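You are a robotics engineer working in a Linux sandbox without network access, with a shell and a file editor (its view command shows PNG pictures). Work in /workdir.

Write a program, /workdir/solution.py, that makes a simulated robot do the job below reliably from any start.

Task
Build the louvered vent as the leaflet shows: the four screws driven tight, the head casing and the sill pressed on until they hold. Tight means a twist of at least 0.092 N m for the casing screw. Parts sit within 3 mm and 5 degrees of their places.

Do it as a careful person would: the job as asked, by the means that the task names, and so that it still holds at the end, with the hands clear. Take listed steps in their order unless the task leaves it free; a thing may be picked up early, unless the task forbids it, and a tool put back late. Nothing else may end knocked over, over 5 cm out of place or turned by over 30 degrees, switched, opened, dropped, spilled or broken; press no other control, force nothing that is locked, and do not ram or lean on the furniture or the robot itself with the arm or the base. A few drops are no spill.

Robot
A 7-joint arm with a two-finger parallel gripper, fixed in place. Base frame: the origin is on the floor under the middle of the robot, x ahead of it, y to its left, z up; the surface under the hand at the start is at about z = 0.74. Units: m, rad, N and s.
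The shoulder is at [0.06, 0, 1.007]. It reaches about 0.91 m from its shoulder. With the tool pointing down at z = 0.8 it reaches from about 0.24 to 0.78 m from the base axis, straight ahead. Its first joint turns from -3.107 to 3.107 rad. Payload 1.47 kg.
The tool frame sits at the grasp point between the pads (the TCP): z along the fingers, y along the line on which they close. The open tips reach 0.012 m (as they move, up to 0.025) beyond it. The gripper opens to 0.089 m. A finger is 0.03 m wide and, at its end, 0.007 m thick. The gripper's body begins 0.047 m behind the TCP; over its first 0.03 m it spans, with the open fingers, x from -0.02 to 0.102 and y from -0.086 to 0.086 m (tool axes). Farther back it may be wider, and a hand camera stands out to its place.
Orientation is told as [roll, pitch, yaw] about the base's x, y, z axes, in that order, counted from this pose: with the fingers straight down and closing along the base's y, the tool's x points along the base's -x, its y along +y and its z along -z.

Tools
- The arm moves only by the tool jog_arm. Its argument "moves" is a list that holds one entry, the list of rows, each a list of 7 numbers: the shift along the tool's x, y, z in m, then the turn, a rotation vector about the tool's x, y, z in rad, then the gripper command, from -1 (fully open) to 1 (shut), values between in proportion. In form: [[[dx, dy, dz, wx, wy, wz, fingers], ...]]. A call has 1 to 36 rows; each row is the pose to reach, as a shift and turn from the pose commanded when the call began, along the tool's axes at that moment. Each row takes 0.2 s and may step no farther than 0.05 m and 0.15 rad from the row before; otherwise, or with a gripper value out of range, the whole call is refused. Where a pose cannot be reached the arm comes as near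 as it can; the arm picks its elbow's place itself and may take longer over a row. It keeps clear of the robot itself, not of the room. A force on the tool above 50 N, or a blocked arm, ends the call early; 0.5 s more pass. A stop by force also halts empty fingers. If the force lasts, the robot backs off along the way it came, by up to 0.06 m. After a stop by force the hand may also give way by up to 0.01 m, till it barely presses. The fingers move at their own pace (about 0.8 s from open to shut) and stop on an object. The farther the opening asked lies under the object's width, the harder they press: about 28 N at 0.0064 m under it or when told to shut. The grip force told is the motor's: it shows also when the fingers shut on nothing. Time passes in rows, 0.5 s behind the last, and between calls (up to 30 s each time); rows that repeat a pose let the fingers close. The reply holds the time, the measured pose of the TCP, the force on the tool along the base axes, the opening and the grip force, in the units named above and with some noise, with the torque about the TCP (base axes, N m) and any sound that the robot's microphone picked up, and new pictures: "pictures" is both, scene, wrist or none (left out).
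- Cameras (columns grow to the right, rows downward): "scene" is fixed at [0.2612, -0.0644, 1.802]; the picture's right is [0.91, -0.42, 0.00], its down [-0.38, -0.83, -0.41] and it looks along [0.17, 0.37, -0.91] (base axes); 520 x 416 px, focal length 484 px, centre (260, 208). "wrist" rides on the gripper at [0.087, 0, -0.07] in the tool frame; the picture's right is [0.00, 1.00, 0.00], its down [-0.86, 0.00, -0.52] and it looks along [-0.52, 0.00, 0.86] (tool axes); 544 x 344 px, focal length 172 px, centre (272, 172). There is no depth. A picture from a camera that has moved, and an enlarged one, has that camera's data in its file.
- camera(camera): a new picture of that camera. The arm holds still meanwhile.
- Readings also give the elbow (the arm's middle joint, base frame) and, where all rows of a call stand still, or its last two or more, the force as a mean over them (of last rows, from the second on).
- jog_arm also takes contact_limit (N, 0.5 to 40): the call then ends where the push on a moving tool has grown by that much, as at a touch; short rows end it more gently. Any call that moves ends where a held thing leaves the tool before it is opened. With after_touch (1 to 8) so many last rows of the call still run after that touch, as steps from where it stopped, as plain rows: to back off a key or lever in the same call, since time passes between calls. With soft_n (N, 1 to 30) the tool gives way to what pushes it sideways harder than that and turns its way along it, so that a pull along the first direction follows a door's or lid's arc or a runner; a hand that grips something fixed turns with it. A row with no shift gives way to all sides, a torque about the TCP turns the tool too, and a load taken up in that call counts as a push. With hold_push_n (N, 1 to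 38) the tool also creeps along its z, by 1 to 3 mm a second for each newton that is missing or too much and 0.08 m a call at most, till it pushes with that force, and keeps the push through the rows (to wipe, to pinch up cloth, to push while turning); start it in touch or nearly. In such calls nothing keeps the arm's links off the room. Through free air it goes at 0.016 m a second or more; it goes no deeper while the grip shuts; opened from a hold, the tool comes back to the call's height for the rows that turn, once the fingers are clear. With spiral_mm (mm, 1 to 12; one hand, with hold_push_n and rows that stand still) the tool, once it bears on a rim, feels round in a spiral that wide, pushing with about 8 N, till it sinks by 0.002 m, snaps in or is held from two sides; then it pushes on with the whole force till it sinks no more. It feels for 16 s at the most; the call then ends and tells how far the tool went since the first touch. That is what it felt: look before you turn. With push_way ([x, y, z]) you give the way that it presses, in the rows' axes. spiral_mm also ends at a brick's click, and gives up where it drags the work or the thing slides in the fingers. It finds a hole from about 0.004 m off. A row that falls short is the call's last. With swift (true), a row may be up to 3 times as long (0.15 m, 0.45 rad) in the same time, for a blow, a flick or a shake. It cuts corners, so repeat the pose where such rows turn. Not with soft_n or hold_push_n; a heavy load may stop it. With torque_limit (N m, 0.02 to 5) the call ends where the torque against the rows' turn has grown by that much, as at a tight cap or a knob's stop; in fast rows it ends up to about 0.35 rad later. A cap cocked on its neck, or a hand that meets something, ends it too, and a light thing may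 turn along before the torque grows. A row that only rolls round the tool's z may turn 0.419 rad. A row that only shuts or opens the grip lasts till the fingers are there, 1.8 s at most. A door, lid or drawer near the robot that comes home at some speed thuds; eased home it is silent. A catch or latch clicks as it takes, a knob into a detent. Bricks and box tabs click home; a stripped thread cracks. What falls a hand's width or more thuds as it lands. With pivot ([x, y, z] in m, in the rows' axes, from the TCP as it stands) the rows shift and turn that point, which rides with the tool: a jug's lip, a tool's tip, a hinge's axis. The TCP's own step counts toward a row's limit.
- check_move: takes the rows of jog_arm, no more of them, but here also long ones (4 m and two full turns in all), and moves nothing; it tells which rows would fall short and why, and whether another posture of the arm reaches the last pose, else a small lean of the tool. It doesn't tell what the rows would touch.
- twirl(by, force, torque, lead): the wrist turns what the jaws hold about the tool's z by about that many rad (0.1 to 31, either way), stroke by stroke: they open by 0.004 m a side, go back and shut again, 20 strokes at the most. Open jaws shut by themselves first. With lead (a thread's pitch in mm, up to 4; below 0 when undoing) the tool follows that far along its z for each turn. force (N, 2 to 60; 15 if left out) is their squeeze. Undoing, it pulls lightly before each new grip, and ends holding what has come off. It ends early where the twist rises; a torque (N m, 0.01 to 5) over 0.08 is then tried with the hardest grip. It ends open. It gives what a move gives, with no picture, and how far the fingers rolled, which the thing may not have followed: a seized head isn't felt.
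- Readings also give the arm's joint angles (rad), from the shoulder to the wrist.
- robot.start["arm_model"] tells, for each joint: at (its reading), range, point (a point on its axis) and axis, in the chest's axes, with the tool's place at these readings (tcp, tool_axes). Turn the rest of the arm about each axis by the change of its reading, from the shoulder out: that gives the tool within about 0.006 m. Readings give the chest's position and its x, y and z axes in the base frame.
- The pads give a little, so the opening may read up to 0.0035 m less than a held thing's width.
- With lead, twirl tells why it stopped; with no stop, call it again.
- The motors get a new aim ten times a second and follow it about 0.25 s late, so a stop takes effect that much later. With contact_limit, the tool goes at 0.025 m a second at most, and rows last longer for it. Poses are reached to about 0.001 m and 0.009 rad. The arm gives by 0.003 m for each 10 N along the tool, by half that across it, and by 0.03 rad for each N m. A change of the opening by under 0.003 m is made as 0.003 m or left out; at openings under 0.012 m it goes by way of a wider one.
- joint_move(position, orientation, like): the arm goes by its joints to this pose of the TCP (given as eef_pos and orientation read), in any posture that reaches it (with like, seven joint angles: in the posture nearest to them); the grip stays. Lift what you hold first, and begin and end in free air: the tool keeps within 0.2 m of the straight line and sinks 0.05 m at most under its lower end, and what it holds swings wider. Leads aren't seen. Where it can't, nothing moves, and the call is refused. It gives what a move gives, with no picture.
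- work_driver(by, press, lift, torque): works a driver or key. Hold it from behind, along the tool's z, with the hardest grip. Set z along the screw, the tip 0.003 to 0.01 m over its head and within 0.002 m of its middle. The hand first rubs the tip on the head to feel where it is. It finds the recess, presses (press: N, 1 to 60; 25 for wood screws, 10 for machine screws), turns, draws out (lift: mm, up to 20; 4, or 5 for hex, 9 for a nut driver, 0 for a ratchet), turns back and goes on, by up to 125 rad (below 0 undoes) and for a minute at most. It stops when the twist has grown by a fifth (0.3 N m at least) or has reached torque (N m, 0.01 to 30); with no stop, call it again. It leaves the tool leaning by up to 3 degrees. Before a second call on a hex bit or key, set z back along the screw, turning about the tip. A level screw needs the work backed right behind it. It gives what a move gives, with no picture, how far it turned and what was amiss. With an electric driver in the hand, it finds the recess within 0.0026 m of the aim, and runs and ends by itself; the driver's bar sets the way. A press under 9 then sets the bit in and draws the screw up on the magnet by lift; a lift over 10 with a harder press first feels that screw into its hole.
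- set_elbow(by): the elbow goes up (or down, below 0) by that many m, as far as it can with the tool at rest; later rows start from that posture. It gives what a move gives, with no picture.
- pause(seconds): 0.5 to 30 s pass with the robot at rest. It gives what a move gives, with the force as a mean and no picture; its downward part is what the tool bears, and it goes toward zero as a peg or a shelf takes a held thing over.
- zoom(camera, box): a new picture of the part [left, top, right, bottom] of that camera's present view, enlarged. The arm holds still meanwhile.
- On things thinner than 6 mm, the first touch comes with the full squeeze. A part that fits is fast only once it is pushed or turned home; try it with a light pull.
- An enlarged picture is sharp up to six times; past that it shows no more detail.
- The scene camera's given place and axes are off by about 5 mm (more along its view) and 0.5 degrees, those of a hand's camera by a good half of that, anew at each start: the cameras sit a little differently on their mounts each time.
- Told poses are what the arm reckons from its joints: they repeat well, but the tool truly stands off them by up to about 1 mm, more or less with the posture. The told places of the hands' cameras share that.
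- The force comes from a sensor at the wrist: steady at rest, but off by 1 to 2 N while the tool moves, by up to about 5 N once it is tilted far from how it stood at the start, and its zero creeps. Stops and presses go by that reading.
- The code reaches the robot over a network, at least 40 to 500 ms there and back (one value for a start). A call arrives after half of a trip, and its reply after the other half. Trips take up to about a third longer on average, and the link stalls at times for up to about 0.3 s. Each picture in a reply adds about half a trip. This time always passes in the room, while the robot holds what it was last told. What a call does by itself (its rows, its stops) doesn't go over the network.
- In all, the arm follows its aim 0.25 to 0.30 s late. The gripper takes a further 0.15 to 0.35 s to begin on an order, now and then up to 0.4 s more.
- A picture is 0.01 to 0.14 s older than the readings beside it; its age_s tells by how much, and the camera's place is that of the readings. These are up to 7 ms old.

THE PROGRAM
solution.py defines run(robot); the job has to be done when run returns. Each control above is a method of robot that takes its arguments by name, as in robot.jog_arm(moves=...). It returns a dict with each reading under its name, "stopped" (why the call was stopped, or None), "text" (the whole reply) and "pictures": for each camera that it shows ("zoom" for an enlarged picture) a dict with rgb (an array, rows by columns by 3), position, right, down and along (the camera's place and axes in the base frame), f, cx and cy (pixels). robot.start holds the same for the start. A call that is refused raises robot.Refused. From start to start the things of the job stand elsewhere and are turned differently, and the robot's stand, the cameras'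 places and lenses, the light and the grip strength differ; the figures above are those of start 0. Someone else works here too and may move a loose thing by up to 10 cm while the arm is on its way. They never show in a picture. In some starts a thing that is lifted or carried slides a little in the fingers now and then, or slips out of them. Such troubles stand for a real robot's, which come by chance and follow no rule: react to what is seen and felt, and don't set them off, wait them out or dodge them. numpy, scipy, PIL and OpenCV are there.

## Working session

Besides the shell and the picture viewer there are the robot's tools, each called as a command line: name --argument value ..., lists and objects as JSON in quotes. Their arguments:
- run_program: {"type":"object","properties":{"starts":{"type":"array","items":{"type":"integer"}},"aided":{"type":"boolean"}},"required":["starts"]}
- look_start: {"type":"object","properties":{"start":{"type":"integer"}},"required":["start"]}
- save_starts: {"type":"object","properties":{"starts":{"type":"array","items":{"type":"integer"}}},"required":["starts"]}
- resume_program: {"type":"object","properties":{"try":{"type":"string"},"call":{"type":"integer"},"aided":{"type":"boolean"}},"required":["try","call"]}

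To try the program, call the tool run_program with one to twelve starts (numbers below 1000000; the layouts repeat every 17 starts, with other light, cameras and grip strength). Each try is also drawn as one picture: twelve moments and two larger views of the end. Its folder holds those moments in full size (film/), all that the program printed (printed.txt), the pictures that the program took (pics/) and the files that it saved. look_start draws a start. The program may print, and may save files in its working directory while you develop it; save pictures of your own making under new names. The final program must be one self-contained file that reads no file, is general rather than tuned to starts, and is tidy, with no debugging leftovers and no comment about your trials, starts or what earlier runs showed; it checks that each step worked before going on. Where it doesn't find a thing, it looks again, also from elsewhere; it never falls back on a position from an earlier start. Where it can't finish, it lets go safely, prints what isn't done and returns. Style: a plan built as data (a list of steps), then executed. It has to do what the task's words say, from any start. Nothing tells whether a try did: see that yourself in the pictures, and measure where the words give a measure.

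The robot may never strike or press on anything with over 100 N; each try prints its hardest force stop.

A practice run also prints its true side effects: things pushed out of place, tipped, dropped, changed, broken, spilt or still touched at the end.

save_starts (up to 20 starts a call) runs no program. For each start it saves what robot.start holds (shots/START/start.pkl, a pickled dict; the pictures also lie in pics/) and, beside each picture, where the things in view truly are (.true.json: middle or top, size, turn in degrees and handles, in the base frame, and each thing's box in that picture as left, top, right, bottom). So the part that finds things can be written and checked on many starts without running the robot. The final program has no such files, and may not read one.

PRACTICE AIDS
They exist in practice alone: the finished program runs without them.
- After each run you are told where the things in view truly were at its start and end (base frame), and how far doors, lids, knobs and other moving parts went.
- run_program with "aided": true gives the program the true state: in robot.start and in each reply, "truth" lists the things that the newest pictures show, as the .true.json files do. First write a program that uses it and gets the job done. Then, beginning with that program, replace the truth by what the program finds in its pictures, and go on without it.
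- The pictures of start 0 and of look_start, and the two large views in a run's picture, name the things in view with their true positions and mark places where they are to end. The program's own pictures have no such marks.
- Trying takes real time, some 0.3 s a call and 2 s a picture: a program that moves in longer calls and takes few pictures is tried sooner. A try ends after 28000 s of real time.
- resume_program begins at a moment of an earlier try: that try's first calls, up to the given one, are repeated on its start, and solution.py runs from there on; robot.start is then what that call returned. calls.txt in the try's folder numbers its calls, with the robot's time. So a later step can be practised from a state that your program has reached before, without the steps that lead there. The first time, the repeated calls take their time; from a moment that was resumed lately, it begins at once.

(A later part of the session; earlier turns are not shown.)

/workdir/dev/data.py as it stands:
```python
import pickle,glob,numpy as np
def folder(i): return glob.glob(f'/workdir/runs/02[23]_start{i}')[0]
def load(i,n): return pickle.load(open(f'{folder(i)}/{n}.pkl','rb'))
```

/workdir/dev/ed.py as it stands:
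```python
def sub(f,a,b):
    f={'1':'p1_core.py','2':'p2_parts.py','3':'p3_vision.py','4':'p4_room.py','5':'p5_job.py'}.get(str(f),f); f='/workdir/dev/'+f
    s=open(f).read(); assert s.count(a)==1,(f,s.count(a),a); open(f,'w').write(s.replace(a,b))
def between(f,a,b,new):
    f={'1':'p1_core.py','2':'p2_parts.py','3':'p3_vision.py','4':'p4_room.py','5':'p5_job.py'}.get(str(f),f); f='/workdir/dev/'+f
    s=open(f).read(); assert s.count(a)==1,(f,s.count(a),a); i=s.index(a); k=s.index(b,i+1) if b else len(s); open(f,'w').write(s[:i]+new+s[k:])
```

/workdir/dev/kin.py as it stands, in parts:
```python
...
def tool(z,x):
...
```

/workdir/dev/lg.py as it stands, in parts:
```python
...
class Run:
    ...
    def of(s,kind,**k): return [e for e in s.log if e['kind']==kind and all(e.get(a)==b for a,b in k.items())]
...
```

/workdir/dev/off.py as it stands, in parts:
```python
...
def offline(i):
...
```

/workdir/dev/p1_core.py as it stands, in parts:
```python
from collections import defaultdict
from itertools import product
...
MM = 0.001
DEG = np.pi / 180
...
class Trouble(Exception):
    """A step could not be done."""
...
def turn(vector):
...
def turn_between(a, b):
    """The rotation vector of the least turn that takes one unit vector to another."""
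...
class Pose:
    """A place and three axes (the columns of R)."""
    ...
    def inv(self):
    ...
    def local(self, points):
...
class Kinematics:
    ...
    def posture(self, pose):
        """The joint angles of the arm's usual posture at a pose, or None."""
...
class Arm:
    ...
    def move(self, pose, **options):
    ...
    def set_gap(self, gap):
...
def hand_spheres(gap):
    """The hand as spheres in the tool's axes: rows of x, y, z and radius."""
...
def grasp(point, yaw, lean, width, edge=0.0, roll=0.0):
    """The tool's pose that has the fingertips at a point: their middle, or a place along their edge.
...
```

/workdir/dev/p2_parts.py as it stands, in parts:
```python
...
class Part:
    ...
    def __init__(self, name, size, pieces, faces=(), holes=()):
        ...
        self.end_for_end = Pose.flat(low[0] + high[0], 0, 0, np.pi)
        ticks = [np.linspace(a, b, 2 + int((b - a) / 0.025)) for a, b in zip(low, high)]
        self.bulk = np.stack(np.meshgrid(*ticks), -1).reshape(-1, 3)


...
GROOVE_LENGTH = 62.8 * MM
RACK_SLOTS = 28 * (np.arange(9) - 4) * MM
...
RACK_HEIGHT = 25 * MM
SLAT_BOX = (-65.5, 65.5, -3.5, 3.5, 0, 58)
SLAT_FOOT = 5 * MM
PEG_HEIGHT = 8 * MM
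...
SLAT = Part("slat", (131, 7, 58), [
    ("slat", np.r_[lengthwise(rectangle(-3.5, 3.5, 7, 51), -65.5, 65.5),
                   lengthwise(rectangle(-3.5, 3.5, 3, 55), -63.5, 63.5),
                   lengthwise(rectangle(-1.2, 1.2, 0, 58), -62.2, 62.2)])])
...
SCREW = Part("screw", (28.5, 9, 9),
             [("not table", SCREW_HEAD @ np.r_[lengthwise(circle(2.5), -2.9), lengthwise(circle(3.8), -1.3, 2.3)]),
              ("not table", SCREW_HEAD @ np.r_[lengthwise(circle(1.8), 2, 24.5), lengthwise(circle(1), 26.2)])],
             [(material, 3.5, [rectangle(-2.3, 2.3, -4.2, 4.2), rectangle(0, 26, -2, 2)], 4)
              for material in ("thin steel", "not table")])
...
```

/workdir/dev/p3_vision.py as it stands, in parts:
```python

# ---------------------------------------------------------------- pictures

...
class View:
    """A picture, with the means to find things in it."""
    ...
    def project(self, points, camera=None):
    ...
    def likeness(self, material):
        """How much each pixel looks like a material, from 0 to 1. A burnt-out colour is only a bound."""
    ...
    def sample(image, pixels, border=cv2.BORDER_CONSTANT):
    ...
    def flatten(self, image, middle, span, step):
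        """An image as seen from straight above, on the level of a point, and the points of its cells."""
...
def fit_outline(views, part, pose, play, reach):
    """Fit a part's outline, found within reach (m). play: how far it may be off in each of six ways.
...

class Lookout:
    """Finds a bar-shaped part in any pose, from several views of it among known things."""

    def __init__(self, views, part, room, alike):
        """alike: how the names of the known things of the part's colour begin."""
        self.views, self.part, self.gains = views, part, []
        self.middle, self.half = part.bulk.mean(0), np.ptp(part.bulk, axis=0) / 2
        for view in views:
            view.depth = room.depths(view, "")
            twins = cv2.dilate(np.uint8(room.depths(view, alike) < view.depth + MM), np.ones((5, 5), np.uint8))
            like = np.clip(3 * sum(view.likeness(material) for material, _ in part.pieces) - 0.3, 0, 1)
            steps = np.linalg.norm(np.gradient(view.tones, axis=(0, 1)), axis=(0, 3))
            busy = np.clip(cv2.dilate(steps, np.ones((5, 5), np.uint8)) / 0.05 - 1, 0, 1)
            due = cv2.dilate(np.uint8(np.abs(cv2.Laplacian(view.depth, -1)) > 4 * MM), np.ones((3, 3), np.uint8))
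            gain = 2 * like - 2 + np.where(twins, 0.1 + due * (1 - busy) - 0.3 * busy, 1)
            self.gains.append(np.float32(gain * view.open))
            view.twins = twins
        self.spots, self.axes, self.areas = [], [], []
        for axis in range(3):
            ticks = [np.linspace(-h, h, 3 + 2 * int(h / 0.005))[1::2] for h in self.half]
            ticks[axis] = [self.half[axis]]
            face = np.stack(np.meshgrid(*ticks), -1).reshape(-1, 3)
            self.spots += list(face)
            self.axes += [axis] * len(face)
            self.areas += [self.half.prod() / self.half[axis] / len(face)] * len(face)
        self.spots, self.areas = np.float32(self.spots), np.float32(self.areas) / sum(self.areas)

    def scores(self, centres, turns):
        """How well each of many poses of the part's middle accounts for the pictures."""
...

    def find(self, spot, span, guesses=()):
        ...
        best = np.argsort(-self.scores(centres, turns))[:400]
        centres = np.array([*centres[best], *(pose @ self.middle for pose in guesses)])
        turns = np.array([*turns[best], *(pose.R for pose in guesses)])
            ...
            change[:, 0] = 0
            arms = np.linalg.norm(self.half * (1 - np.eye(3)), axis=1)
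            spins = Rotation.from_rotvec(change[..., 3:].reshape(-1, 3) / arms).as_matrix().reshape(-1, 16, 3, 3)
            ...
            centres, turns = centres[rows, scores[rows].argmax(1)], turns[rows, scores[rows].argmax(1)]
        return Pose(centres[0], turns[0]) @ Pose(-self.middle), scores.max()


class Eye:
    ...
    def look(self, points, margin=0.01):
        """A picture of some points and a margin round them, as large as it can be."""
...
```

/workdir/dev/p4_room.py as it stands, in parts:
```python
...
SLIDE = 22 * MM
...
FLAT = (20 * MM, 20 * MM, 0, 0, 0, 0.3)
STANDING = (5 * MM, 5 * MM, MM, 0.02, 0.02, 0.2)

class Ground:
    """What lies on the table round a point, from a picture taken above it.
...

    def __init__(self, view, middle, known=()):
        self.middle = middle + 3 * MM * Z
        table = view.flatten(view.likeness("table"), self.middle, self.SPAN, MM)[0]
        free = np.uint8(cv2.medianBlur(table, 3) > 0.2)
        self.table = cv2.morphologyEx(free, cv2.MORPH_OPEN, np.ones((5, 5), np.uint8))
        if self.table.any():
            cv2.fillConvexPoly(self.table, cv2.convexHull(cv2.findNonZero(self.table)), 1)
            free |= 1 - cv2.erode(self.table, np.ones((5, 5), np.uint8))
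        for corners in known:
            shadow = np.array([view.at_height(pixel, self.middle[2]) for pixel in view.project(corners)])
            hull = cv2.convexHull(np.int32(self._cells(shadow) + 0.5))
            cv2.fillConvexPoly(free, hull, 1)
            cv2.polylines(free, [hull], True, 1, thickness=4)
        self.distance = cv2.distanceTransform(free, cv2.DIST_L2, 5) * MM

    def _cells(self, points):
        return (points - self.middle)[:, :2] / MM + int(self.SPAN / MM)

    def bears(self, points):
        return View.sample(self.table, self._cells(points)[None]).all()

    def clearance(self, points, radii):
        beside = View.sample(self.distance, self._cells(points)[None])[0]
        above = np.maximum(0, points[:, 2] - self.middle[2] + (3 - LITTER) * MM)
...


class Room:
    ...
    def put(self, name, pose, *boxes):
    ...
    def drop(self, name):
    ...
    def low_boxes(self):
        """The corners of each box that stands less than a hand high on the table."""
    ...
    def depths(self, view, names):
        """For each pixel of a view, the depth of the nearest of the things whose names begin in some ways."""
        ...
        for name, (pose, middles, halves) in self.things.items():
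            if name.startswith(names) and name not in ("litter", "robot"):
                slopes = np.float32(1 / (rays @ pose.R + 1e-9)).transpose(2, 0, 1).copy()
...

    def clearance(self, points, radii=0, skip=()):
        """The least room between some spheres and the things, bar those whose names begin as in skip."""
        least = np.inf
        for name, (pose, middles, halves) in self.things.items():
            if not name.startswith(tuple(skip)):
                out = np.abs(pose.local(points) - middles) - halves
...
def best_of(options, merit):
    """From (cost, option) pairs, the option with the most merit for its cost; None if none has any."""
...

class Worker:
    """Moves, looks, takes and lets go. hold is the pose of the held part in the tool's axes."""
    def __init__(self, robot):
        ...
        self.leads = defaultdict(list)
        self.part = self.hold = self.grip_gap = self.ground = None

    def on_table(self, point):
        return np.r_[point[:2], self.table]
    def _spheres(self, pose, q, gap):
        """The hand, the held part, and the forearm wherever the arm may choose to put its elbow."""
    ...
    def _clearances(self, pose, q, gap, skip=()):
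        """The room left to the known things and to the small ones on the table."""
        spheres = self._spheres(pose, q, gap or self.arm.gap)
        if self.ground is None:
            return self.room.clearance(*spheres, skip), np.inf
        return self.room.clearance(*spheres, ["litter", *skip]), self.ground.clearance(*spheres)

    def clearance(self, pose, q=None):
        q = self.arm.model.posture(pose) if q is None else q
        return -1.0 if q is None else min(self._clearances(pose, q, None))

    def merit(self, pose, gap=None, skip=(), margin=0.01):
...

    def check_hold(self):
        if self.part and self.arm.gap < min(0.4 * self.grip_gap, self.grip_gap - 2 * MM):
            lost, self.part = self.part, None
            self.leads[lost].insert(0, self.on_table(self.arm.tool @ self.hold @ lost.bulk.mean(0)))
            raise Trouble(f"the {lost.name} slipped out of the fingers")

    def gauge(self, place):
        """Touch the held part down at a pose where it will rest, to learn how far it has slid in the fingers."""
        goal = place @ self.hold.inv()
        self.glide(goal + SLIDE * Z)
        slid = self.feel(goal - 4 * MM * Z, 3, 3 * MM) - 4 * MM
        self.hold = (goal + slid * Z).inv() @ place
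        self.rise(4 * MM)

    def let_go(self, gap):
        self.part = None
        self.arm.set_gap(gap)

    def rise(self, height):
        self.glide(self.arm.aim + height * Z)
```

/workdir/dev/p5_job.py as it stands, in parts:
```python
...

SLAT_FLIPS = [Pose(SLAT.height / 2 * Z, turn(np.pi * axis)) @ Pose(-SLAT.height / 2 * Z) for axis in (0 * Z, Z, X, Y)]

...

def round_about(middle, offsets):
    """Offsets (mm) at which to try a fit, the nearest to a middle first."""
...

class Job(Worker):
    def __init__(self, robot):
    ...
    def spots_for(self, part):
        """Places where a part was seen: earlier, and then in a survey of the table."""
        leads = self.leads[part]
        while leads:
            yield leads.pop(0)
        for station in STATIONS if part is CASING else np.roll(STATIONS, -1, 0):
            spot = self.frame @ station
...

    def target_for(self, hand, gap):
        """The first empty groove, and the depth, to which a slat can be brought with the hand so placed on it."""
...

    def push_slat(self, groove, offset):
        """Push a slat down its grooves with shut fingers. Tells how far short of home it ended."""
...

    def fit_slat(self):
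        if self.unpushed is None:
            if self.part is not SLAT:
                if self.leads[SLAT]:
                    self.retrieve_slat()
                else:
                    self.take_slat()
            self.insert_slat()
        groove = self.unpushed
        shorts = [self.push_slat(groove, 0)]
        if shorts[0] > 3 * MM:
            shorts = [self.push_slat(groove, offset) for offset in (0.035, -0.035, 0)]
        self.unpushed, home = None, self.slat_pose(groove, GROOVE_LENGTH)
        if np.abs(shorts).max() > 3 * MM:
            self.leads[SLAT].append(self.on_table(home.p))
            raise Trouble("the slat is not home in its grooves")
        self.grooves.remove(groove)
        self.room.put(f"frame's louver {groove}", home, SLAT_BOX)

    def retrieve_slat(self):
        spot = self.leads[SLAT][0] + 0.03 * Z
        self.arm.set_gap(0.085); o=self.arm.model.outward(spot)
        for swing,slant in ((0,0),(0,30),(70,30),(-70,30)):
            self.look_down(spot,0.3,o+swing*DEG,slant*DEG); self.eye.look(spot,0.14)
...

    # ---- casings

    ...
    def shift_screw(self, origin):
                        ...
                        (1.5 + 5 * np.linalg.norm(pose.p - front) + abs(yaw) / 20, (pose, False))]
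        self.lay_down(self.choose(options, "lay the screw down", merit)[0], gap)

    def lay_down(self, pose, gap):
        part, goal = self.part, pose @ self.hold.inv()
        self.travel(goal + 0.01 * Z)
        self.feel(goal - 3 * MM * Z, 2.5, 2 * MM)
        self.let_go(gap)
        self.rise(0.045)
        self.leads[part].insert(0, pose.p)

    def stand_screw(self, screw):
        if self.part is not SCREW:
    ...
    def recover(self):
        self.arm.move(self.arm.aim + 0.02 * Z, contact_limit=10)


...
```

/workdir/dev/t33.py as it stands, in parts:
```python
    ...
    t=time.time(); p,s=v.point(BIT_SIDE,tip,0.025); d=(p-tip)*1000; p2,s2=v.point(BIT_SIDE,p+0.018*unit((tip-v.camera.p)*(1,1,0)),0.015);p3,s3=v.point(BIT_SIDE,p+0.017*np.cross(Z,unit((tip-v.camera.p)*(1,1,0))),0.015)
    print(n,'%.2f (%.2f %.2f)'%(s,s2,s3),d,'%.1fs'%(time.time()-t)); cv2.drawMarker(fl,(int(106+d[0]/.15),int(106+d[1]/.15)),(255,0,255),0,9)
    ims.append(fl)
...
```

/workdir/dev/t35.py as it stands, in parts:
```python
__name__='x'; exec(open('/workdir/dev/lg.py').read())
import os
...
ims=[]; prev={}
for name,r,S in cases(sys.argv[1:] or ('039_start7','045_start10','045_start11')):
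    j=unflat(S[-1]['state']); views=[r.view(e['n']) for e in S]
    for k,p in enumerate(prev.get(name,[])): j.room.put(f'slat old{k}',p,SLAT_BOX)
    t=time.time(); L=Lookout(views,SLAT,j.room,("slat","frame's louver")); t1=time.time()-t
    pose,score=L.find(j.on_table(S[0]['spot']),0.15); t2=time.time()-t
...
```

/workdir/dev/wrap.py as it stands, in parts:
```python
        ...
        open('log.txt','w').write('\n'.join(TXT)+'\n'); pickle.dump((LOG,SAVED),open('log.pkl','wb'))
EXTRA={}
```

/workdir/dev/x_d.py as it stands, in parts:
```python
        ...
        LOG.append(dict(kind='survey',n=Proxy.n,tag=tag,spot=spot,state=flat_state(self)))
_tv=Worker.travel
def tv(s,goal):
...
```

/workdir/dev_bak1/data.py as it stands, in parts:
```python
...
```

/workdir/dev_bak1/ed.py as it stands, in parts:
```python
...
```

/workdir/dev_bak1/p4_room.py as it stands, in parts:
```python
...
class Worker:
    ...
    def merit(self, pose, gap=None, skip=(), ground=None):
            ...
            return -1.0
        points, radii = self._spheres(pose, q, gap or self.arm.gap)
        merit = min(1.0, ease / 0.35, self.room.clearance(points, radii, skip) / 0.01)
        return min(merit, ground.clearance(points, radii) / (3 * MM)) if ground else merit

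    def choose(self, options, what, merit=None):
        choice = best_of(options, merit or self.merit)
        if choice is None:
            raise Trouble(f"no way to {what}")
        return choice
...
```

View /workdir/pics/a.png

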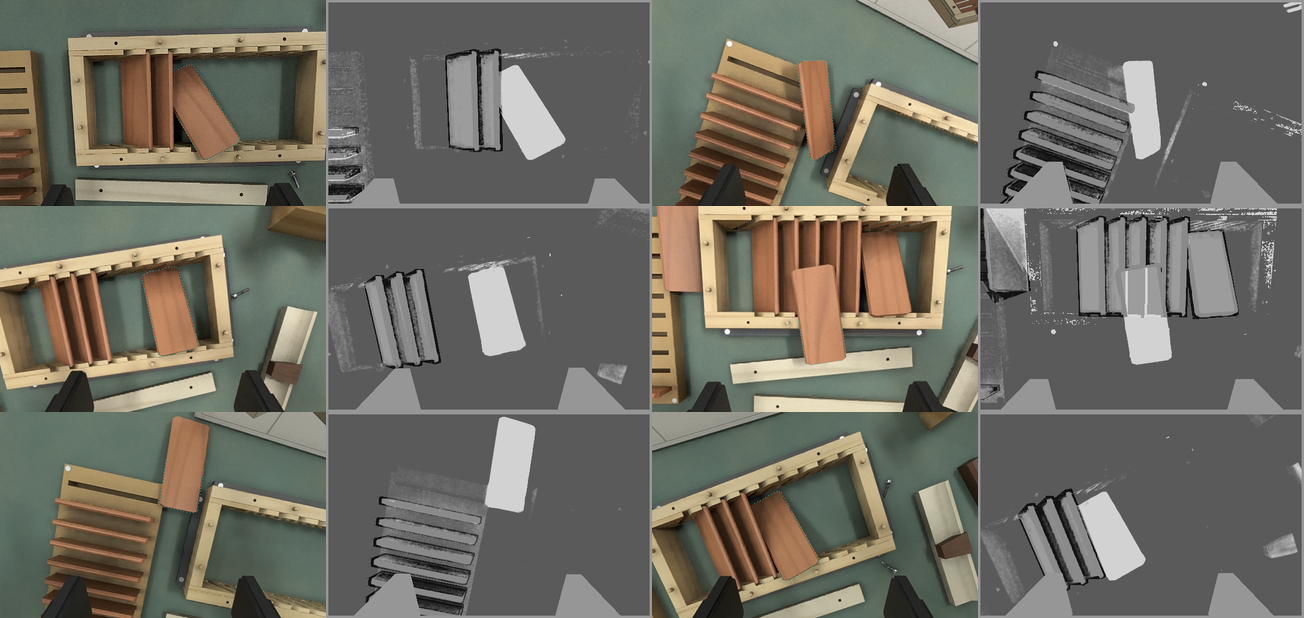

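```bash
cd /workdir/dev && cp -r /workdir/dev /workdir/dev_bak2 2>/dev/null; cat > e_.py <<'E'
from ed import *
# ---- parts
sub(2,'''        ticks = [np.linspace(a, b, 2 + int((b - a) / 0.025)) for a, b in zip(low, high)]
        self.bulk = np.stack(np.meshgrid(*ticks), -1).reshape(-1, 3)
''','''        self.middle, self.half = (low + high) / 2, (high - low) / 2
        self.box = np.c_[low, high].ravel() / MM
        self.bulk = self.grid(0.025)

    def grid(self, spacing):
        """Points that fill the part's box."""
        ticks = [np.linspace(-half, half, 2 + int(2 * half / spacing)) for half in self.half]
        return self.middle + np.stack(np.meshgrid(*ticks), -1).reshape(-1, 3)
''')
sub(2,'''SLAT_BOX = (-65.5, 65.5, -3.5, 3.5, 0, 58)
''','')
import re
s=open('p5_job.py').read().replace('SLAT_BOX','SLAT.box'); open('p5_job.py','w').write(s)
for f in ('off.py','t35.py'):
    s=open(f).read().replace('SLAT_BOX','SLAT.box'); open(f,'w').write(s)
# ---- vision
between(3,'class Lookout:','    def scores(self','''class Lookout:
    """Finds a bar-shaped part in any pose, from several views of it among known things."""

    def __init__(self, views, part, room, alike):
        """alike: how the names of the known things of the part's colour begin."""
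        self.views, self.part, self.gains = views, part, []
        for view in views:
            view.depth = room.depths(view, "")
            twins = cv2.dilate(np.uint8(room.depths(view, alike) < view.depth + MM), np.ones((5, 5), np.uint8))
            like = np.clip(3 * sum(view.likeness(material) for material, _ in part.pieces) - 0.3, 0, 1)
            steps = np.linalg.norm(np.gradient(view.tones, axis=(0, 1)), axis=(0, 3))
            busy = np.clip(cv2.dilate(steps, np.ones((5, 5), np.uint8)) / 0.05 - 1, 0, 1)
            due = cv2.dilate(np.uint8(np.abs(cv2.Laplacian(view.depth, -1)) > 4 * MM), np.ones((3, 3), np.uint8))
            gain = 2 * like - 2 + np.where(twins, 0.1 + due * (1 - busy) - 0.3 * busy, 1)
            self.gains.append(np.float32(gain * view.open))
            view.open *= 1 - twins
        self.spots, self.axes, self.areas = [], [], []
        for axis in range(3):
            ticks = [np.linspace(-half, half, 3 + 2 * int(half / 0.005))[1::2] for half in part.half]
            ticks[axis] = [part.half[axis]]
            face = np.stack(np.meshgrid(*ticks), -1).reshape(-1, 3)
            self.spots += list(face)
            self.axes += [axis] * len(face)
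            self.areas += [part.half.prod() / part.half[axis] / len(face)] * len(face)
        self.spots, self.areas = np.float32(self.spots), np.float32(self.areas) / sum(self.areas)

''')
sub(3,"*(pose @ self.middle for pose in guesses)","*(pose @ self.part.middle for pose in guesses)")
sub(3,"np.linalg.norm(self.half * (1 - np.eye(3)), axis=1)","np.linalg.norm(self.part.half * (1 - np.eye(3)), axis=1)")
sub(3,"@ Pose(-self.middle), scores.max()","@ Pose(-self.part.middle), scores.max()")
sub(4,'''name not in ("litter", "robot"):''','''not name.startswith(("litter", "robot", "leaflet")):''')
sub(4,'''        self.part = self.hold = self.grip_gap = self.ground = None
''','''        self.part = self.hold = self.grip_gap = self.ground = None
        self.astray = {}
''')
between(4,'    def check_hold(self):','    def gauge(','''    def check_hold(self):
        if self.part and self.arm.gap < min(0.4 * self.grip_gap, self.grip_gap - 2 * MM):
            lost, self.part = self.part, None
            self.astray[lost] = self.on_table(self.arm.tool @ self.hold @ lost.middle)
            raise Trouble(f"the {lost.name} slipped out of the fingers")

    def survey(self, part, spot, alike, guesses):
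        """Look at a spot from four sides for a part that lies anyhow. Gives its pose, or None."""
        outward, views = self.arm.model.outward(spot), []
        self.ground = None
        self.arm.set_gap(0.085)
        for swing, slant in ((0, 35), (80, 35), (-80, 35), (0, 0)):
            self.look_down(spot + 0.03 * Z, 0.3, outward + swing * DEG, slant * DEG)
            views.append(self.eye.look(spot + 0.03 * Z, 0.085 + part.half[0]))
        pose, score = Lookout(views, part, self.room, alike).find(spot, 0.15, guesses)
        pose, share = fit_outline(views, part, pose, ANYHOW, 4 * MM)
        note("   SURVEY", part.name, score, share, self.frame.local(pose @ part.middle) * 1000, self.frame.R.T @ pose.R)
        LOG.append(dict(kind="fallen", n=Proxy.n, part=part.name, pose=PP(pose), spot=spot, state=flat_state(self)))
        if score < 0.08:
            return None
        known = self.room.low_boxes() + [pose @ corners for _, corners in part.pieces]
        self.ground = Ground(views[-1], spot, known)
        return pose

    def find_astray(self, part, alike, guesses=()):
        """The pose of a part that was dropped. If it is not where it fell, the places round about are searched."""
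        for offset in ring(0.18, 6):
            spot = self.astray[part] + offset
            for _ in range(3):
                pose = self.survey(part, spot, alike, guesses)
                if pose is None:
                    break
                spot, before = self.on_table(pose @ part.middle), spot
                if np.linalg.norm(spot - before) < 0.075:
                    self.astray[part] = spot
                    return pose
        raise Trouble(f"the {part.name} was not found again")

    def room_to_take(self, grip, gap):
        """The merit of a grip that the hand reaches along its fingers."""
        worth = 1.0
        for back in (0, 0.015, 0.04):
            if worth > 0:
                worth = min(worth, self.merit(grip - back * grip.z, gap, margin=1.5 * MM))
        return worth

    def draw_out(self):
        """Lift the held part clear of what it lies among, by the way that leaves the most room."""
        pose, start, points = self.arm.aim @ self.hold, self.arm.aim, self.part.grid(5 * MM)

        def merit(shift):
            way = [shift * share for share in (0.3, 0.6, 1)] + [shift + rise * Z for rise in np.arange(1, 14) * 5 * MM]
            room = min(self.room.clearance(pose @ points + step, 0, ["litter", "leaflet"]) for step in way)
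            hand = min(self.clearance(start + step, bare=True) for step in way[::3])
            return 1 + (min(room, 2 * MM) + min(hand, 0)) / 0.01

        options = [(far * 2, sign * far * axis + 4 * MM * Z)
                   for far in (0, 0.015, 0.03, 0.05) for sign in (1, -1) for axis in pose.R.T]
        shift = best_of(options, merit)
        shift = 4 * MM * Z if shift is None else shift
        note("   draw out", self.frame.R.T @ shift * 1000, merit(shift))
        for goal in (start + shift, start + shift + 0.075 * Z):
            if self.feel(goal, 5) > 3 * MM:
                self.arm.move(goal, step=4 * MM, soft_n=2)
                self.check_hold()

''')
sub(4,'''    def clearance(self, pose, q=None):
        q = self.arm.model.posture(pose) if q is None else q
        return -1.0 if q is None else min(self._clearances(pose, q, None))
''','''    def clearance(self, pose, q=None):
        q = self.arm.model.posture(pose) if q is None else q
        return -1.0 if q is None else min(self._clearances(pose, q, None))
''')
sub(4,'''            hand = min(self.clearance(start + step, bare=True) for step in way[::3])
''','''            hand = min(self.room.clearance(start @ hand_[:, :3] + step, hand_[:, 3], ["litter"]) for step in way)
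''')
sub(4,'''            return 1 + (min(room, 2 * MM) + min(hand, 0)) / 0.01
''','''            return 1 + (min(room, 2 * MM) + min(hand, 0)) / 0.01
''')
sub(4,'''        pose, start, points = self.arm.aim @ self.hold, self.arm.aim, self.part.grid(5 * MM)
''','''        start, hand = self.arm.aim, hand_spheres(self.arm.gap)
        pose = start @ self.hold
        points = np.r_[pose @ self.part.grid(5 * MM), start @ hand[:, :3]]
        radii = np.r_[np.zeros(len(points) - len(hand)), hand[:, 3]]
''')
between(4,'            room = min(self.room.clearance(pose @ points','        options = [(far','''            room = min(self.room.clearance(points + step, radii, ["litter", "leaflet"]) for step in way)
            return np.exp(min(room - 2 * MM, 0) / (5 * MM))

''')
sub(4,'''        shift = best_of(options, merit)
        shift = 4 * MM * Z if shift is None else shift
''','''        shift = best_of(options, merit)
''')
sub(4,'''STANDING = (''','''ANYHOW = (3 * MM, 3 * MM, 3 * MM, 0.1, 0.1, 0.1)
STANDING = (''')
s=open('p5_job.py').read(); a=s.index('def round_about'); b=s.index('class Job'); helpers=s[a:b]; open('p5_job.py','w').write(s[:a]+s[b:])
sub(4,'class Worker:',helpers+'class Worker:')
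# ---- job
between(5,'SLAT_FLIPS = ','class Job','''SLAT_FLIPS = [Pose(SLAT.middle, turn(np.pi * axis)) @ Pose(-SLAT.middle) for axis in (0 * Z, Z, X, Y)]
SLAT_LYING = Pose((0, SLAT.height / 2, SLAT.width / 2), turn(X * np.pi / 2))
Grip = namedtuple("Grip", "cost hand held gap width")
Grip.__doc__ = """A way to take a slat: the tool's pose in its axes before and after the jaws shut, and their openings."""


def usual_grips():
    """The ways to take a slat from the rack."""
    for (rank, lean), offset, level in product(enumerate((-20, 20, -10, 10, -30, 30, 40, 50)), (0, 25), (32, 38, 45)):
        hand = grasp((-offset * MM, 0, level * MM), (lean < 0) * np.pi, lean * DEG, SLAT.width)
        yield Grip(0.03 * rank + offset / 100 + (level - 32) / 25, hand, hand, SLAT.width + 9 * MM, SLAT.width)


def odd_grips():
    """The ways to take a slat that lies anyhow: by its edges, or by its faces, which the jaws may have to turn."""
    for offset, yaw, lean in product((0, 20, -20, 38, -38, 54, -54), (0, np.pi), (0, 20, -20, 40, -40, 60, -60)):
        cost, edge = abs(offset) / 200 + abs(lean) / 200, -CORNER * np.sign(lean)
        for level, roll in product((34, 44), (0, 20, -20, 40, -40)):
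            point = np.array([offset, 0, level - abs(lean) / 6]) * MM
            held, pinch = grasp(point, yaw, lean * DEG, SLAT.width, edge), Pose((0, 0, (level + 58) / 2 * MM))
            hand = pinch @ Pose(R=turn(X * roll * DEG)) @ pinch.inv() @ held
            yield Grip(cost + (level - 34) / 50 + abs(roll) / 80, hand, held, (16 + abs(roll) / 2) * MM, SLAT.width)
        for depth, roll in product((-4, 1), (0, 15, -15)):
            width, point = SLAT.height * np.cos(roll * DEG), np.array([offset, 0, depth - abs(roll) / 2]) * MM
            hand = SLAT_LYING.inv() @ grasp(point, yaw, lean * DEG, width, edge, roll * DEG)
            yield Grip(0.3 + cost + depth / 40 + abs(lean) / 200 + abs(roll) / 50, hand, hand, width + 9 * MM, width)


''')
sub(1,'from collections import defaultdict','from collections import defaultdict, namedtuple')
between(5,'    def target_for(self','    def push_slat(','''    def room_to_insert(self, grip, groove, depth):
        worth = 1.0
        for way in (depth, -0.045):
            if worth > 0:
                goal = self.slat_pose(groove, way) @ grip.held
                worth = min(worth, self.merit(goal, grip.width + 6 * MM, ["litter"], 2 * MM))
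        return worth

    def target_for(self, grip):
        """The first empty groove to which a slat can be brought in a grip, and how deep; None if there is none."""
        targets = [(groove, depth) for groove in self.grooves for depth in (24 * MM, 18 * MM)]
        return next((target for target in targets if self.room_to_insert(grip, *target) > 0.3), None)

    def grip_slat(self, pose, grip):
        """Shut the fingers on a slat, from a little way off."""
        goal = pose @ grip.hand
        if self.feel(goal) < 4 * MM:
            hold = self.arm.tool.inv() @ goal @ grip.held.inv()
            if self.shut_on(SLAT, hold, 0.9 * grip.width - 2 * MM, 1.05 * grip.width + 2 * MM):
                self.hold.p[1] -= (self.hold @ SLAT.middle)[1]
                return True
        return False

    def take_slat(self):
        slot, groove = self.slots[0], self.grooves[0]
        self.target = groove, 24 * MM if 0 < groove < 8 else 18 * MM

        def merit(option):
            pose, grip = option
            worth = min(self.merit(pose @ grip.hand, grip.gap, [f"slat {slot}"], 1.5 * MM),
                        self.room_to_insert(grip, *self.target))
            return worth > 0 and worth * self.nearness(pose @ grip.hand, self.slat_pose(*self.target) @ grip.hand)

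        options = [(grip.cost, (self.slot_pose(slot) @ flip, grip)) for grip in usual_grips() for flip in SLAT_FLIPS[:2]]
        pose, grip = self.choose(options, "take a slat", merit)
        self.arm.set_gap(grip.gap)
        self.travel(pose @ grip.hand + 0.045 * Z)
        self.glide(pose @ grip.hand + 0.03 * Z)
        taken = self.grip_slat(pose, grip)
        self.room.drop(f"slat {self.slots.pop(0)}")
        self.rise(0.082)
        if not taken:
            self.astray[SLAT] = self.on_table(pose.p)
            raise Trouble("the fingers missed the slat")

    def retrieve_slat(self):
        """Take up a slat that went astray, unless it sits in a pair of grooves."""
        guesses = [self.slot_pose(slot) for slot in range(9) if slot not in self.slots]
        guesses += [self.slat_pose(groove, depth) for groove in self.grooves for depth in (0.03, GROOVE_LENGTH)]
        found = self.find_astray(SLAT, ("slat", "frame's louver"), guesses)
        for groove in self.grooves:
            mouth = self.slat_pose(groove, 0)
            if np.all(np.abs(mouth.local(found @ SLAT.bulk)) < (0.069, 0.0065, 0.07)) and self.tries % 3:
                self.unpushed = groove
                return

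        def merit(option):
            pose, grip = option
            worth = self.room_to_take(pose @ grip.hand, grip.gap)
            return worth > 0 and worth * (1 if self.target_for(grip) else 0.4)

        self.room.put("stray", found, SLAT.box)
        try:
            options = [(grip.cost / 2, (found @ flip, grip)) for grip in odd_grips() for flip in SLAT_FLIPS]
            pose, grip = self.choose(options, "take the slat where it lies", merit)
            self.target, goal = self.target_for(grip), pose @ grip.hand
            note("   GRIP", grip.cost, grip.gap, self.frame.R.T @ goal.z, grip.hand.p * 1000, self.target)
            self.arm.set_gap(grip.gap)
            self.travel(goal - 0.04 * goal.z)
        finally:
            self.room.drop("stray")
        if not self.grip_slat(pose, grip):
            self.glide(goal - 0.04 * goal.z)
            raise Trouble("the fingers missed the slat")
        self.draw_out()

    def lay_slat_aside(self):
        """Lay the held slat flat on the rack, or across the slats in it, to take it anew."""
        across = len(self.slots) > 4
        bed = RACK_SLOTS[self.slots] if across else np.delete(RACK_SLOTS, self.slots)
        middle = self.rack @ (0, bed.mean(), SLAT_FOOT + SLAT.height if across else RACK_HEIGHT)
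        options = []
        for quarter, flip, share in product((1, 3) if across else range(4), SLAT_FLIPS[:2], (0, 0.3, 0.5, 0.7, 1)):
            flat = Pose(R=turn(Z * (self.rack.yaw + quarter * np.pi / 2))) @ SLAT_LYING @ flip
            pose = Pose(R=turn(share * turn_between((flat @ self.hold.inv()).z, -Z))) @ flat
            options.append((share, pose + middle - (pose @ SLAT.corners)[:, 2].min() * Z))
        gap = self.grip_gap + 0.012
        pose = self.choose(options, "lay the slat down", lambda pose: self.merit(pose @ self.hold.inv() + 3 * MM * Z, gap, margin=2 * MM))
        self.lay_down(pose, gap)
        self.astray[SLAT] = self.on_table(middle)

    def insert_slat(self):
        groove, depth = self.target
        self.travel(self.slat_pose(groove, -0.045) @ self.hold.inv())
        for offset in self.groove_offsets:
            hand = Pose(np.r_[offset, 0] * MM) @ self.hold.inv()
            self.glide(self.slat_pose(groove, -SLIDE) @ hand)
            if self.feel(self.slat_pose(groove, depth) @ hand) < min(9 * MM, depth - 0.012):
                if SLAT not in self.astray:
                    self.groove_offsets = round_about(offset, self.groove_offsets)
                by_edges, self.unpushed = self.grip_gap > 0.03, groove
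                self.let_go(self.grip_gap + 6 * MM)
                return self.glide(self.arm.aim - 0.035 * (self.arm.aim.z if by_edges else self.frame.R @ DOWN_GROOVE))
        self.glide(self.slat_pose(groove, -0.045) @ hand)
        self.target = None
        raise Trouble("the slat does not go into its grooves")

''')
between(5,'    def fit_slat(self):','    # ---- casings','''    def fit_slat(self):
        if self.unpushed is None and self.part is not SLAT:
            self.retrieve_slat() if SLAT in self.astray else self.take_slat()
        if self.part is SLAT and self.target is None:
            self.lay_slat_aside()
            self.retrieve_slat()
        if self.part is SLAT:
            if self.target is None:
                raise Trouble("the slat cannot be put in as it is held")
            self.insert_slat()
        groove = self.unpushed
        shorts = [self.push_slat(groove, 0)]
        if shorts[0] > 3 * MM:
            shorts = [self.push_slat(groove, offset) for offset in (0.035, -0.035, 0)]
        self.unpushed, home = None, self.slat_pose(groove, GROOVE_LENGTH)
        if np.abs(shorts).max() > 3 * MM:
            self.astray[SLAT] = self.on_table(home @ SLAT.middle)
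            raise Trouble("the slat is not home in its grooves")
        self.astray.pop(SLAT, None)
        self.grooves.remove(groove)
        self.room.put(f"frame's louver {groove}", home, SLAT.box)

''')
between(5,'    def lay_down(self','    def stand_screw','''''')
sub(4,'''    def let_go(self, gap):''','''    def lay_down(self, pose, gap):
        """Lower the held part toward a pose till it touches, let go, and draw the fingers back."""
        goal = pose @ self.hold.inv()
        self.travel(goal + min(SLIDE, self.part.height) * Z)
        self.feel(goal - 3 * MM * Z, 2.5, 2 * MM)
        self.let_go(gap)
        self.glide(self.arm.aim + 0.01 * Z - 0.035 * self.arm.aim.z)

    def let_go(self, gap):''')
sub(5,'''        self.lay_down(self.choose(options, "lay the screw down", merit)[0], gap)
''','''        pose = self.choose(options, "lay the screw down", merit)[0]
        self.lay_down(pose, gap)
        self.leads[SCREW].insert(0, pose.p)
''')
sub(5,'''        self.arm.move(self.arm.aim + 0.02 * Z, contact_limit=10)
''','''        """Ease off whatever the hand touches, and note whether it still holds its part."""
        self.arm.move(self.arm.aim + 0.02 * Z, contact_limit=10)
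        try:
            self.check_hold()
        except Trouble as trouble:
            print(trouble)
''')
sub(5,'''        leads = self.leads[part]
''','''        leads = self.leads[part]
        if part in self.astray:
            leads.insert(0, self.astray.pop(part))
''')
sub('wrap.py',"EXTRA={}","EXTRA={'astray':{}}")
E
python3 e_.py; cat > t37.py <<'E'
__name__='x'; exec(open('/workdir/dev/lg.py').read())
def note(*a): print(*a)
class Stop(Exception): pass
prev={}
for name in sys.argv[1:] or ('039_start7','045_start10','045_start11'):
    r=Run(name); S4=r.of('survey')
    for k in range(0,len(S4)-3,4):
        S=S4[k:k+4]; j=unflat(S[-1]['state']); j.eye.arm=j.arm; views=[r.view(e['n']) for e in S]; j.astray={}; j.tries=1
        for k,p in enumerate(prev.get(name,[])): j.room.put(f'slat old{k}',p,SLAT.box)
        spot=j.on_table(S[0]['spot'])
        pose,score=Lookout(views,SLAT,j.room,("slat","frame's louver")).find(spot,0.15)
        for k,p in enumerate(prev.get(name,[])): j.room.drop(f'slat old{k}')
        pose,share=fit_outline(views,SLAT,pose,ANYHOW,4*MM); prev.setdefault(name,[]).append(pose)
        j.ground=Ground(views[0],spot,j.room.low_boxes()+[pose@SLAT.corners]); j.find_astray=lambda *a:pose
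        def stop(*a): raise Stop
        j.arm.set_gap=stop; t=time.time(); print(name,S[0]['n'],'%.2f %.2f'%(score,share),j.frame.local(pose@SLAT.middle)*1000)
        try: j.retrieve_slat()
        except Stop: pass
        except Trouble as e: print(e)
        print('  %.1fs'%(time.time()-t))
E
python3 t37.py
```

```text
039_start7 120 0.64 0.90 [ -1.9 -12.   31.2]
   GRIP 0.515 0.067 [-0.  -0.4 -0.9] [38. 18. 29.] (6, 0.024)
  0.6s
045_start10 60 0.64 0.97 [-219.3   23.7   45.6]
   GRIP 0.39 0.016 [ 0.6  0.4 -0.8] [38.  0. 69.] (1, 0.024)
  0.4s
045_start10 146 0.70 0.95 [84.3 -3.2 28.7]
   GRIP 0.30000000000000004 0.067 [ 0.  -0.4 -0.9] [20. 13. 29.] (8, 0.018000000000000002)
  0.3s
045_start10 212 0.52 1.00 [ -6.7 -64.3  53.4]
   GRIP 0.69 0.036000000000000004 [ 0.8  0.1 -0.6] [38.   8.3 55.9] (0, 0.024)
  2.3s
045_start11 62 0.64 0.83 [-205.1  107.1   18.3]
no way to take the slat where it lies
  2.6s
045_start11 146 0.65 1.00 [18.8 -9.  29.8]
   GRIP 0.7949999999999999 0.067 [-0.1 -0.1 -1. ] [47.8 21.4 29. ] None
  4.3s
```

```bash
cd /workdir/dev && cat > t38.py <<'E'
exec(open('/workdir/dev/off.py').read())
j=offline(0); print([t['name'] for t in j.T])
for i in range(17):
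    j=offline(i)
    print(i,[(np.round(j.frame.local(t['centre'])*1000),np.round(np.array(t['size'])*1000),round((t['yaw']-np.degrees(j.frame.yaw))%360),t.get('tilt')) for t in j.T if 'leaflet' in t['name']], sum('screw' in t['name'] and 'driver' not in t['name'] for t in j.T))
E
python3 t38.py; ls /workdir/runs | tail -12
```

```text
['louver slat', 'louver slat', 'louver slat', 'louver slat', 'louver slat', 'louver slat', 'louver slat', 'louver slat', 'louver slat', 'side casing', 'side casing', 'head casing', 'dark sill', 'casing screw', 'casing screw', 'casing screw']
0 [] 3
1 [] 4
2 [] 3
3 [] 4
4 [] 4
5 [] 4
6 [] 4
7 [] 4
8 [] 4
9 [] 4
10 [] 4
11 [] 4
12 [] 4
13 [] 4
14 [] 3
15 [] 4
16 [] 4
039_start5
039_start6
039_start7
039_start8
039_start9
040_start9
041_start5
042_start5
043_start5
044_start5
045_start10
045_start11
```

View /workdir/start0/pics/000_scene.png

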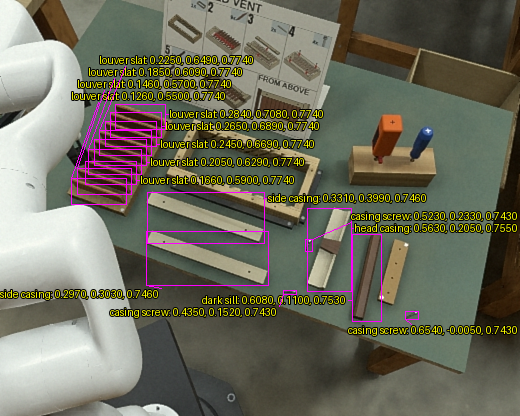

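```bash
cd /workdir/dev && cat > t39.py <<'E'
exec(open('/workdir/dev/off.py').read())
ims=[]
for i in range(17):
    j=offline(i); P=j.arm.robot.start['pictures']['scene']; v=View(P,Pose(),(0,0,0))
    pl=j.room.things['leaflet'][0]; u=np.arange(-450,300,2)*MM; z=np.arange(300,-40,-2)*MM
    pts=pl@(u[None,:,None]*X+z[:,None,None]*Z); im=v.sample(v.rgb,v.project(pts)).copy()
    for t in (-400,-300,-200,-100,0,100,200): cv2.line(im,((t+450)//2,150),((t+450)//2,170),(255,0,255),1)
    cv2.putText(im,str(i),(4,16),0,0.5,(255,255,0),1); ims.append(im)
sheet(ims,'/workdir/pics/a.png',4,0.8)
E
python3 t39.py
```

```text
(no output)
```

View /workdir/pics/a.png

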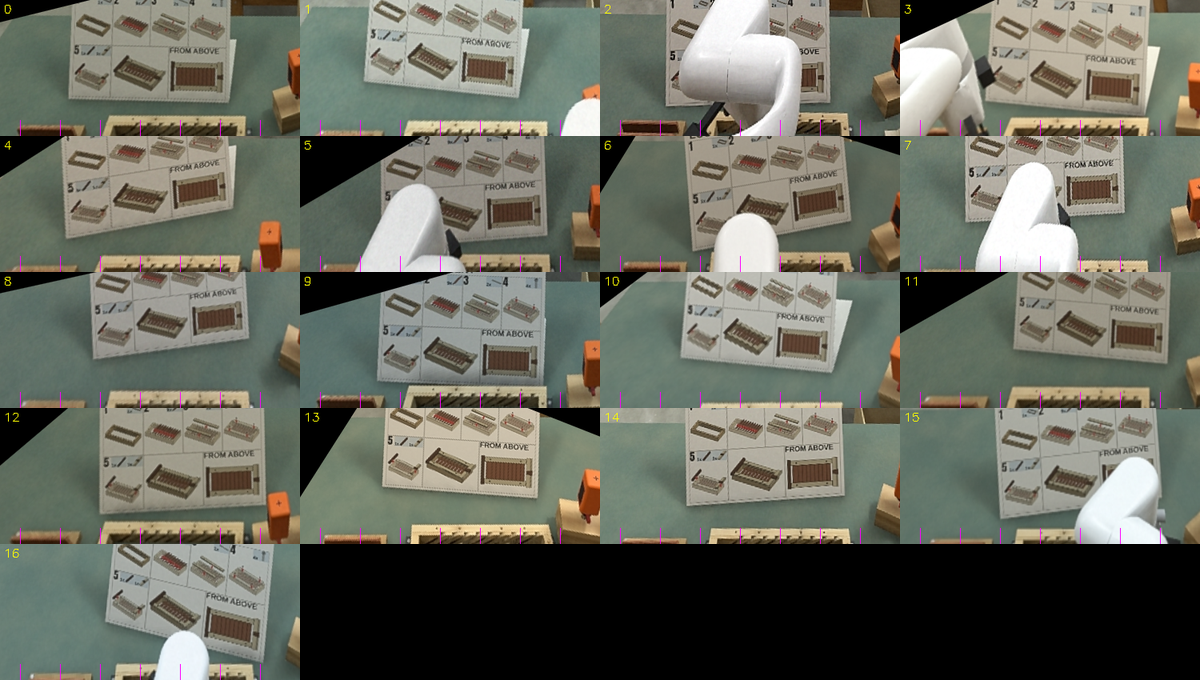

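```bash
cd /workdir/dev && cat > e_.py <<'E'
from ed import *
between(4,'    def __init__(self, view, middle, known=()):','    def _cells(','''    def __init__(self, view, middle, known=()):
        self.middle, self.eye = middle + 3 * MM * Z, view.camera.p
        table = view.flatten(view.likeness("table"), self.middle, self.SPAN, MM)[0]
        free = np.uint8(cv2.medianBlur(table, 3) > 0.2)
        self.table = cv2.morphologyEx(free, cv2.MORPH_OPEN, np.ones((5, 5), np.uint8))
        for corners in known:
            hull = cv2.convexHull(np.int32(self._cells(self._shadows(corners)[0]) + 0.5))
            cv2.fillConvexPoly(free, hull, 1)
            cv2.polylines(free, [hull], True, 1, thickness=4)
        self.open = cv2.distanceTransform(cv2.medianBlur(free, 9), cv2.DIST_L2, 5) * MM
        if self.table.any():
            cv2.fillConvexPoly(self.table, cv2.convexHull(cv2.findNonZero(self.table)), 1)
            free |= 1 - cv2.erode(self.table, np.ones((5, 5), np.uint8))
        self.distance = cv2.distanceTransform(free, cv2.DIST_L2, 5) * MM

    def _shadows(self, points):
        """Where on the table some points show in the picture, and how much enlarged."""
        scale = (self.eye[2] - self.middle[2]) / np.maximum(self.eye[2] - points[:, 2], MM)
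        return self.eye + (points - self.eye) * scale[:, None], scale

''')
sub(4,'''    def clearance(self, points, radii):
        beside''','''    def shows_empty(self, points, radii):
        """Which spheres the camera has seen through, down to the table or to a known thing."""
        shadows, scale = self._shadows(points)
        return View.sample(self.open, self._cells(shadows)[None])[0] > (radii + 3 * MM) * scale

    def clearance(self, points, radii):
        beside''')
sub(4,'''    def clearance(self, points, radii=0, skip=()):
        """The least room between some spheres and the things, bar those whose names begin as in skip."""
        least = np.inf
        for name, (pose, middles, halves) in self.things.items():
            if not name.startswith(tuple(skip)):''','''    def clearance(self, points, radii=0, skip=(), only=""):
        """The least room between some spheres and the things. skip and only hold beginnings of their names."""
        least = np.inf
        for name, (pose, middles, halves) in self.things.items():
            if name.startswith(only) and not name.startswith(tuple(skip)):''')
sub(4,'''        spheres = self._spheres(pose, q, gap or self.arm.gap)
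        if self.ground is None:
            return self.room.clearance(*spheres, skip), np.inf
        return self.room.clearance(*spheres, ["litter", *skip]), self.ground.clearance(*spheres)
''','''        points, radii = self._spheres(pose, q, gap or self.arm.gap)
        if self.ground is None:
            return self.room.clearance(points, radii, skip), np.inf
        unseen = ~self.ground.shows_empty(points, radii)
        things = min(self.room.clearance(points, radii, ["litter", "leaflet", *skip]),
                     self.room.clearance(points[unseen], radii[unseen], only="leaflet"))
        return things, self.ground.clearance(points, radii)
''')
s=open('x_d.py').read()
s=s[:s.index('def survey')]+s[s.index('_tv=Worker'):]
open('x_d.py','w').write(s)
E
python3 e_.py; python3 t37.py 045_start11; cat x_d.py > x_p.py; echo 'DROPS={"slat 1":0.0,"slat 2":0.15,"slat 3":0.3,"slat 4":0.45,"slat 5":0.6,"slat 6":0.75,"slat 7":0.9,"slat 8":0.1,"slat 9":0.5}' >> x_p.py; python3 mk.py extra=x_p.py "stop=measure the frame once more"
```

```text
045_start11 62 0.64 0.83 [-205.1  107.1   18.3]
   GRIP 0.7 0.06502369792476596 [ 0.1  0.2 -1. ] [-6.1  8.6 34.5] (1, 0.024)
  2.5s
045_start11 146 0.65 1.00 [18.8 -9.  29.8]
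   GRIP 0.7949999999999999 0.067 [-0.1 -0.1 -1. ] [47.8 21.4 29. ] None
  4.1s
```

run_program --starts '[10,11]' --aided true

```text
start 10: the program ran to its end; ended at 853 s after 370 calls; force stops 0; side effects: none; picture: runs/046_start10/film.png
truly, at the start (base frame, m): louver slat middle [0.126, 0.479, 0.774], turned 45.0 degrees; louver slat middle [0.146, 0.499, 0.774], turned 45.0 degrees; louver slat middle [0.166, 0.519, 0.774], turned 45.0 degrees; louver slat middle [0.185, 0.539, 0.774], turned 45.0 degrees; louver slat middle [0.205, 0.559, 0.774], turned 45.0 degrees; louver slat middle [0.225, 0.578, 0.774], turned 45.0 degrees; louver slat middle [0.245, 0.598, 0.774], turned 45.0 degrees; louver slat middle [0.265, 0.618, 0.774], turned 45.0 degrees; louver slat middle [0.284, 0.638, 0.774], turned 45.0 degrees; side casing middle [0.333, 0.217, 0.746], turned -48.0 degrees; side casing middle [0.36, 0.293, 0.746], turned -39.0 degrees; head casing middle [0.551, 0.13, 0.755], turned -66.0 degrees; dark sill middle [0.629, 0.05, 0.753], turned -49.0 degrees; vent frame middle [0.463, 0.392, 0.769], turned -45.0 degrees
truly, at the end (base frame, m): louver slat middle [0.126, 0.479, 0.774], turned 45.0 degrees; louver slat middle [0.146, 0.499, 0.774], turned 45.0 degrees; louver slat middle [0.166, 0.519, 0.774], turned 45.0 degrees; louver slat middle [0.431, 0.413, 0.795], turned -46.0 degrees; louver slat middle [0.542, 0.314, 0.767], turned -45.0 degrees; louver slat middle [0.502, 0.353, 0.767], turned -45.0 degrees; louver slat middle [0.463, 0.393, 0.767], turned -45.0 degrees; louver slat middle [0.423, 0.433, 0.767], turned 135.0 degrees; louver slat middle [0.403, 0.453, 0.767], turned -45.0 degrees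; side casing middle [0.333, 0.217, 0.746], turned -48.0 degrees; side casing middle [0.36, 0.293, 0.746], turned -39.0 degrees; head casing middle [0.551, 0.13, 0.755], turned -66.0 degrees; dark sill middle [0.629, 0.05, 0.753], turned -49.0 degrees; casing screw middle [0.72, -0.023, 0.743], turned -36.0 degrees; casing screw middle [0.751, -0.07, 0.743], turned 24.0 degrees; vent leaflet middle [0.599, 0.65, 0.873], turned -50.0 degrees
truly, parts that move: way bar (green end pushed in: it drives in; red: o slides from -5 (shut) to 5 (open) mm: 5 at the start, 5 to 5 on the way, 5 at the end
[55] slat 1: the slat slipped out of the fingers
[98] slat 2: the slat slipped out of the fingers
[146] slat 3: the slat slipped out of the fingers
[188] slat 4: the slat slipped out of the fingers
[230] slat 5: the slat slipped out of the fingers
[273] slat 6: the slat slipped out of the fingers
[299] slat 6: no way to take the slat where it lies
[316] slat 6: no way to take the slat where it lies
[335] slat 6: no way to take the slat where it lies
[352] slat 6: no way to take the slat where it lies
[369] slat 6: no way to take the slat where it lies
[370] Not done: slat 6 and the steps after it

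start 11: the program ran to its end; ended at 526 s after 240 calls; force stops 0; side effects: none; picture: runs/046_start11/film.png
truly, at the start (base frame, m): louver slat middle [0.161, 0.373, 0.774], turned 45.0 degrees; louver slat middle [0.181, 0.393, 0.774], turned 45.0 degrees; louver slat middle [0.201, 0.413, 0.774], turned 45.0 degrees; louver slat middle [0.221, 0.433, 0.774], turned 45.0 degrees; louver slat middle [0.24, 0.453, 0.774], turned 45.0 degrees; louver slat middle [0.26, 0.472, 0.774], turned 45.0 degrees; louver slat middle [0.28, 0.492, 0.774], turned 45.0 degrees; louver slat middle [0.3, 0.512, 0.774], turned 45.0 degrees; louver slat middle [0.32, 0.532, 0.774], turned 45.0 degrees; side casing middle [0.321, 0.152, 0.746], turned -50.0 degrees; side casing middle [0.369, 0.213, 0.746], turned -45.0 degrees; head casing middle [0.598, 0.023, 0.755], turned -43.0 degrees; dark sill middle [0.669, -0.022, 0.753], turned -31.0 degrees; vent frame middle [0.499, 0.286, 0.769], turned -45.0 degrees
truly, at the end (base frame, m): louver slat middle [0.161, 0.373, 0.774], turned 45.0 degrees; louver slat middle [0.181, 0.393, 0.774], turned 45.0 degrees; louver slat middle [0.201, 0.413, 0.774], turned 45.0 degrees; louver slat middle [0.221, 0.433, 0.774], turned 45.0 degrees; louver slat middle [0.24, 0.453, 0.774], turned 45.0 degrees; louver slat middle [0.26, 0.472, 0.774], turned 45.0 degrees; louver slat middle [0.337, 0.404, 0.753], turned -45.0 degrees; louver slat middle [0.459, 0.327, 0.767], turned 135.0 degrees; louver slat middle [0.439, 0.347, 0.767], turned -45.0 degrees; side casing middle [0.321, 0.152, 0.746], turned -50.0 degrees; side casing middle [0.369, 0.213, 0.746], turned -45.0 degrees; head casing middle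 [0.598, 0.023, 0.755], turned -43.0 degrees; dark sill middle [0.669, -0.022, 0.753], turned -31.0 degrees; casing screw middle [0.526, 0.089, 0.743], turned 165.0 degrees; casing screw middle [0.809, -0.027, 0.743], turned 123.0 degrees; vent frame middle [0.498, 0.287, 0.769], turned -45.0 degrees
truly, parts that move: way bar (green end pushed in: it drives in; red: o slides from -5 (shut) to 5 (open) mm: 5 at the start, 5 to 5 on the way, 5 at the end
[57] slat 1: the slat slipped out of the fingers
[76] slat 1: the fingers missed the slat
[117] slat 2: the slat slipped out of the fingers
[166] slat 3: the slat slipped out of the fingers
[179] slat 3: no way to take the slat where it lies
[194] slat 3: no way to take the slat where it lies
[209] slat 3: no way to take the slat where it lies
[224] slat 3: no way to take the slat where it lies
[239] slat 3: no way to take the slat where it lies
[240] Not done: slat 3 and the steps after it
```

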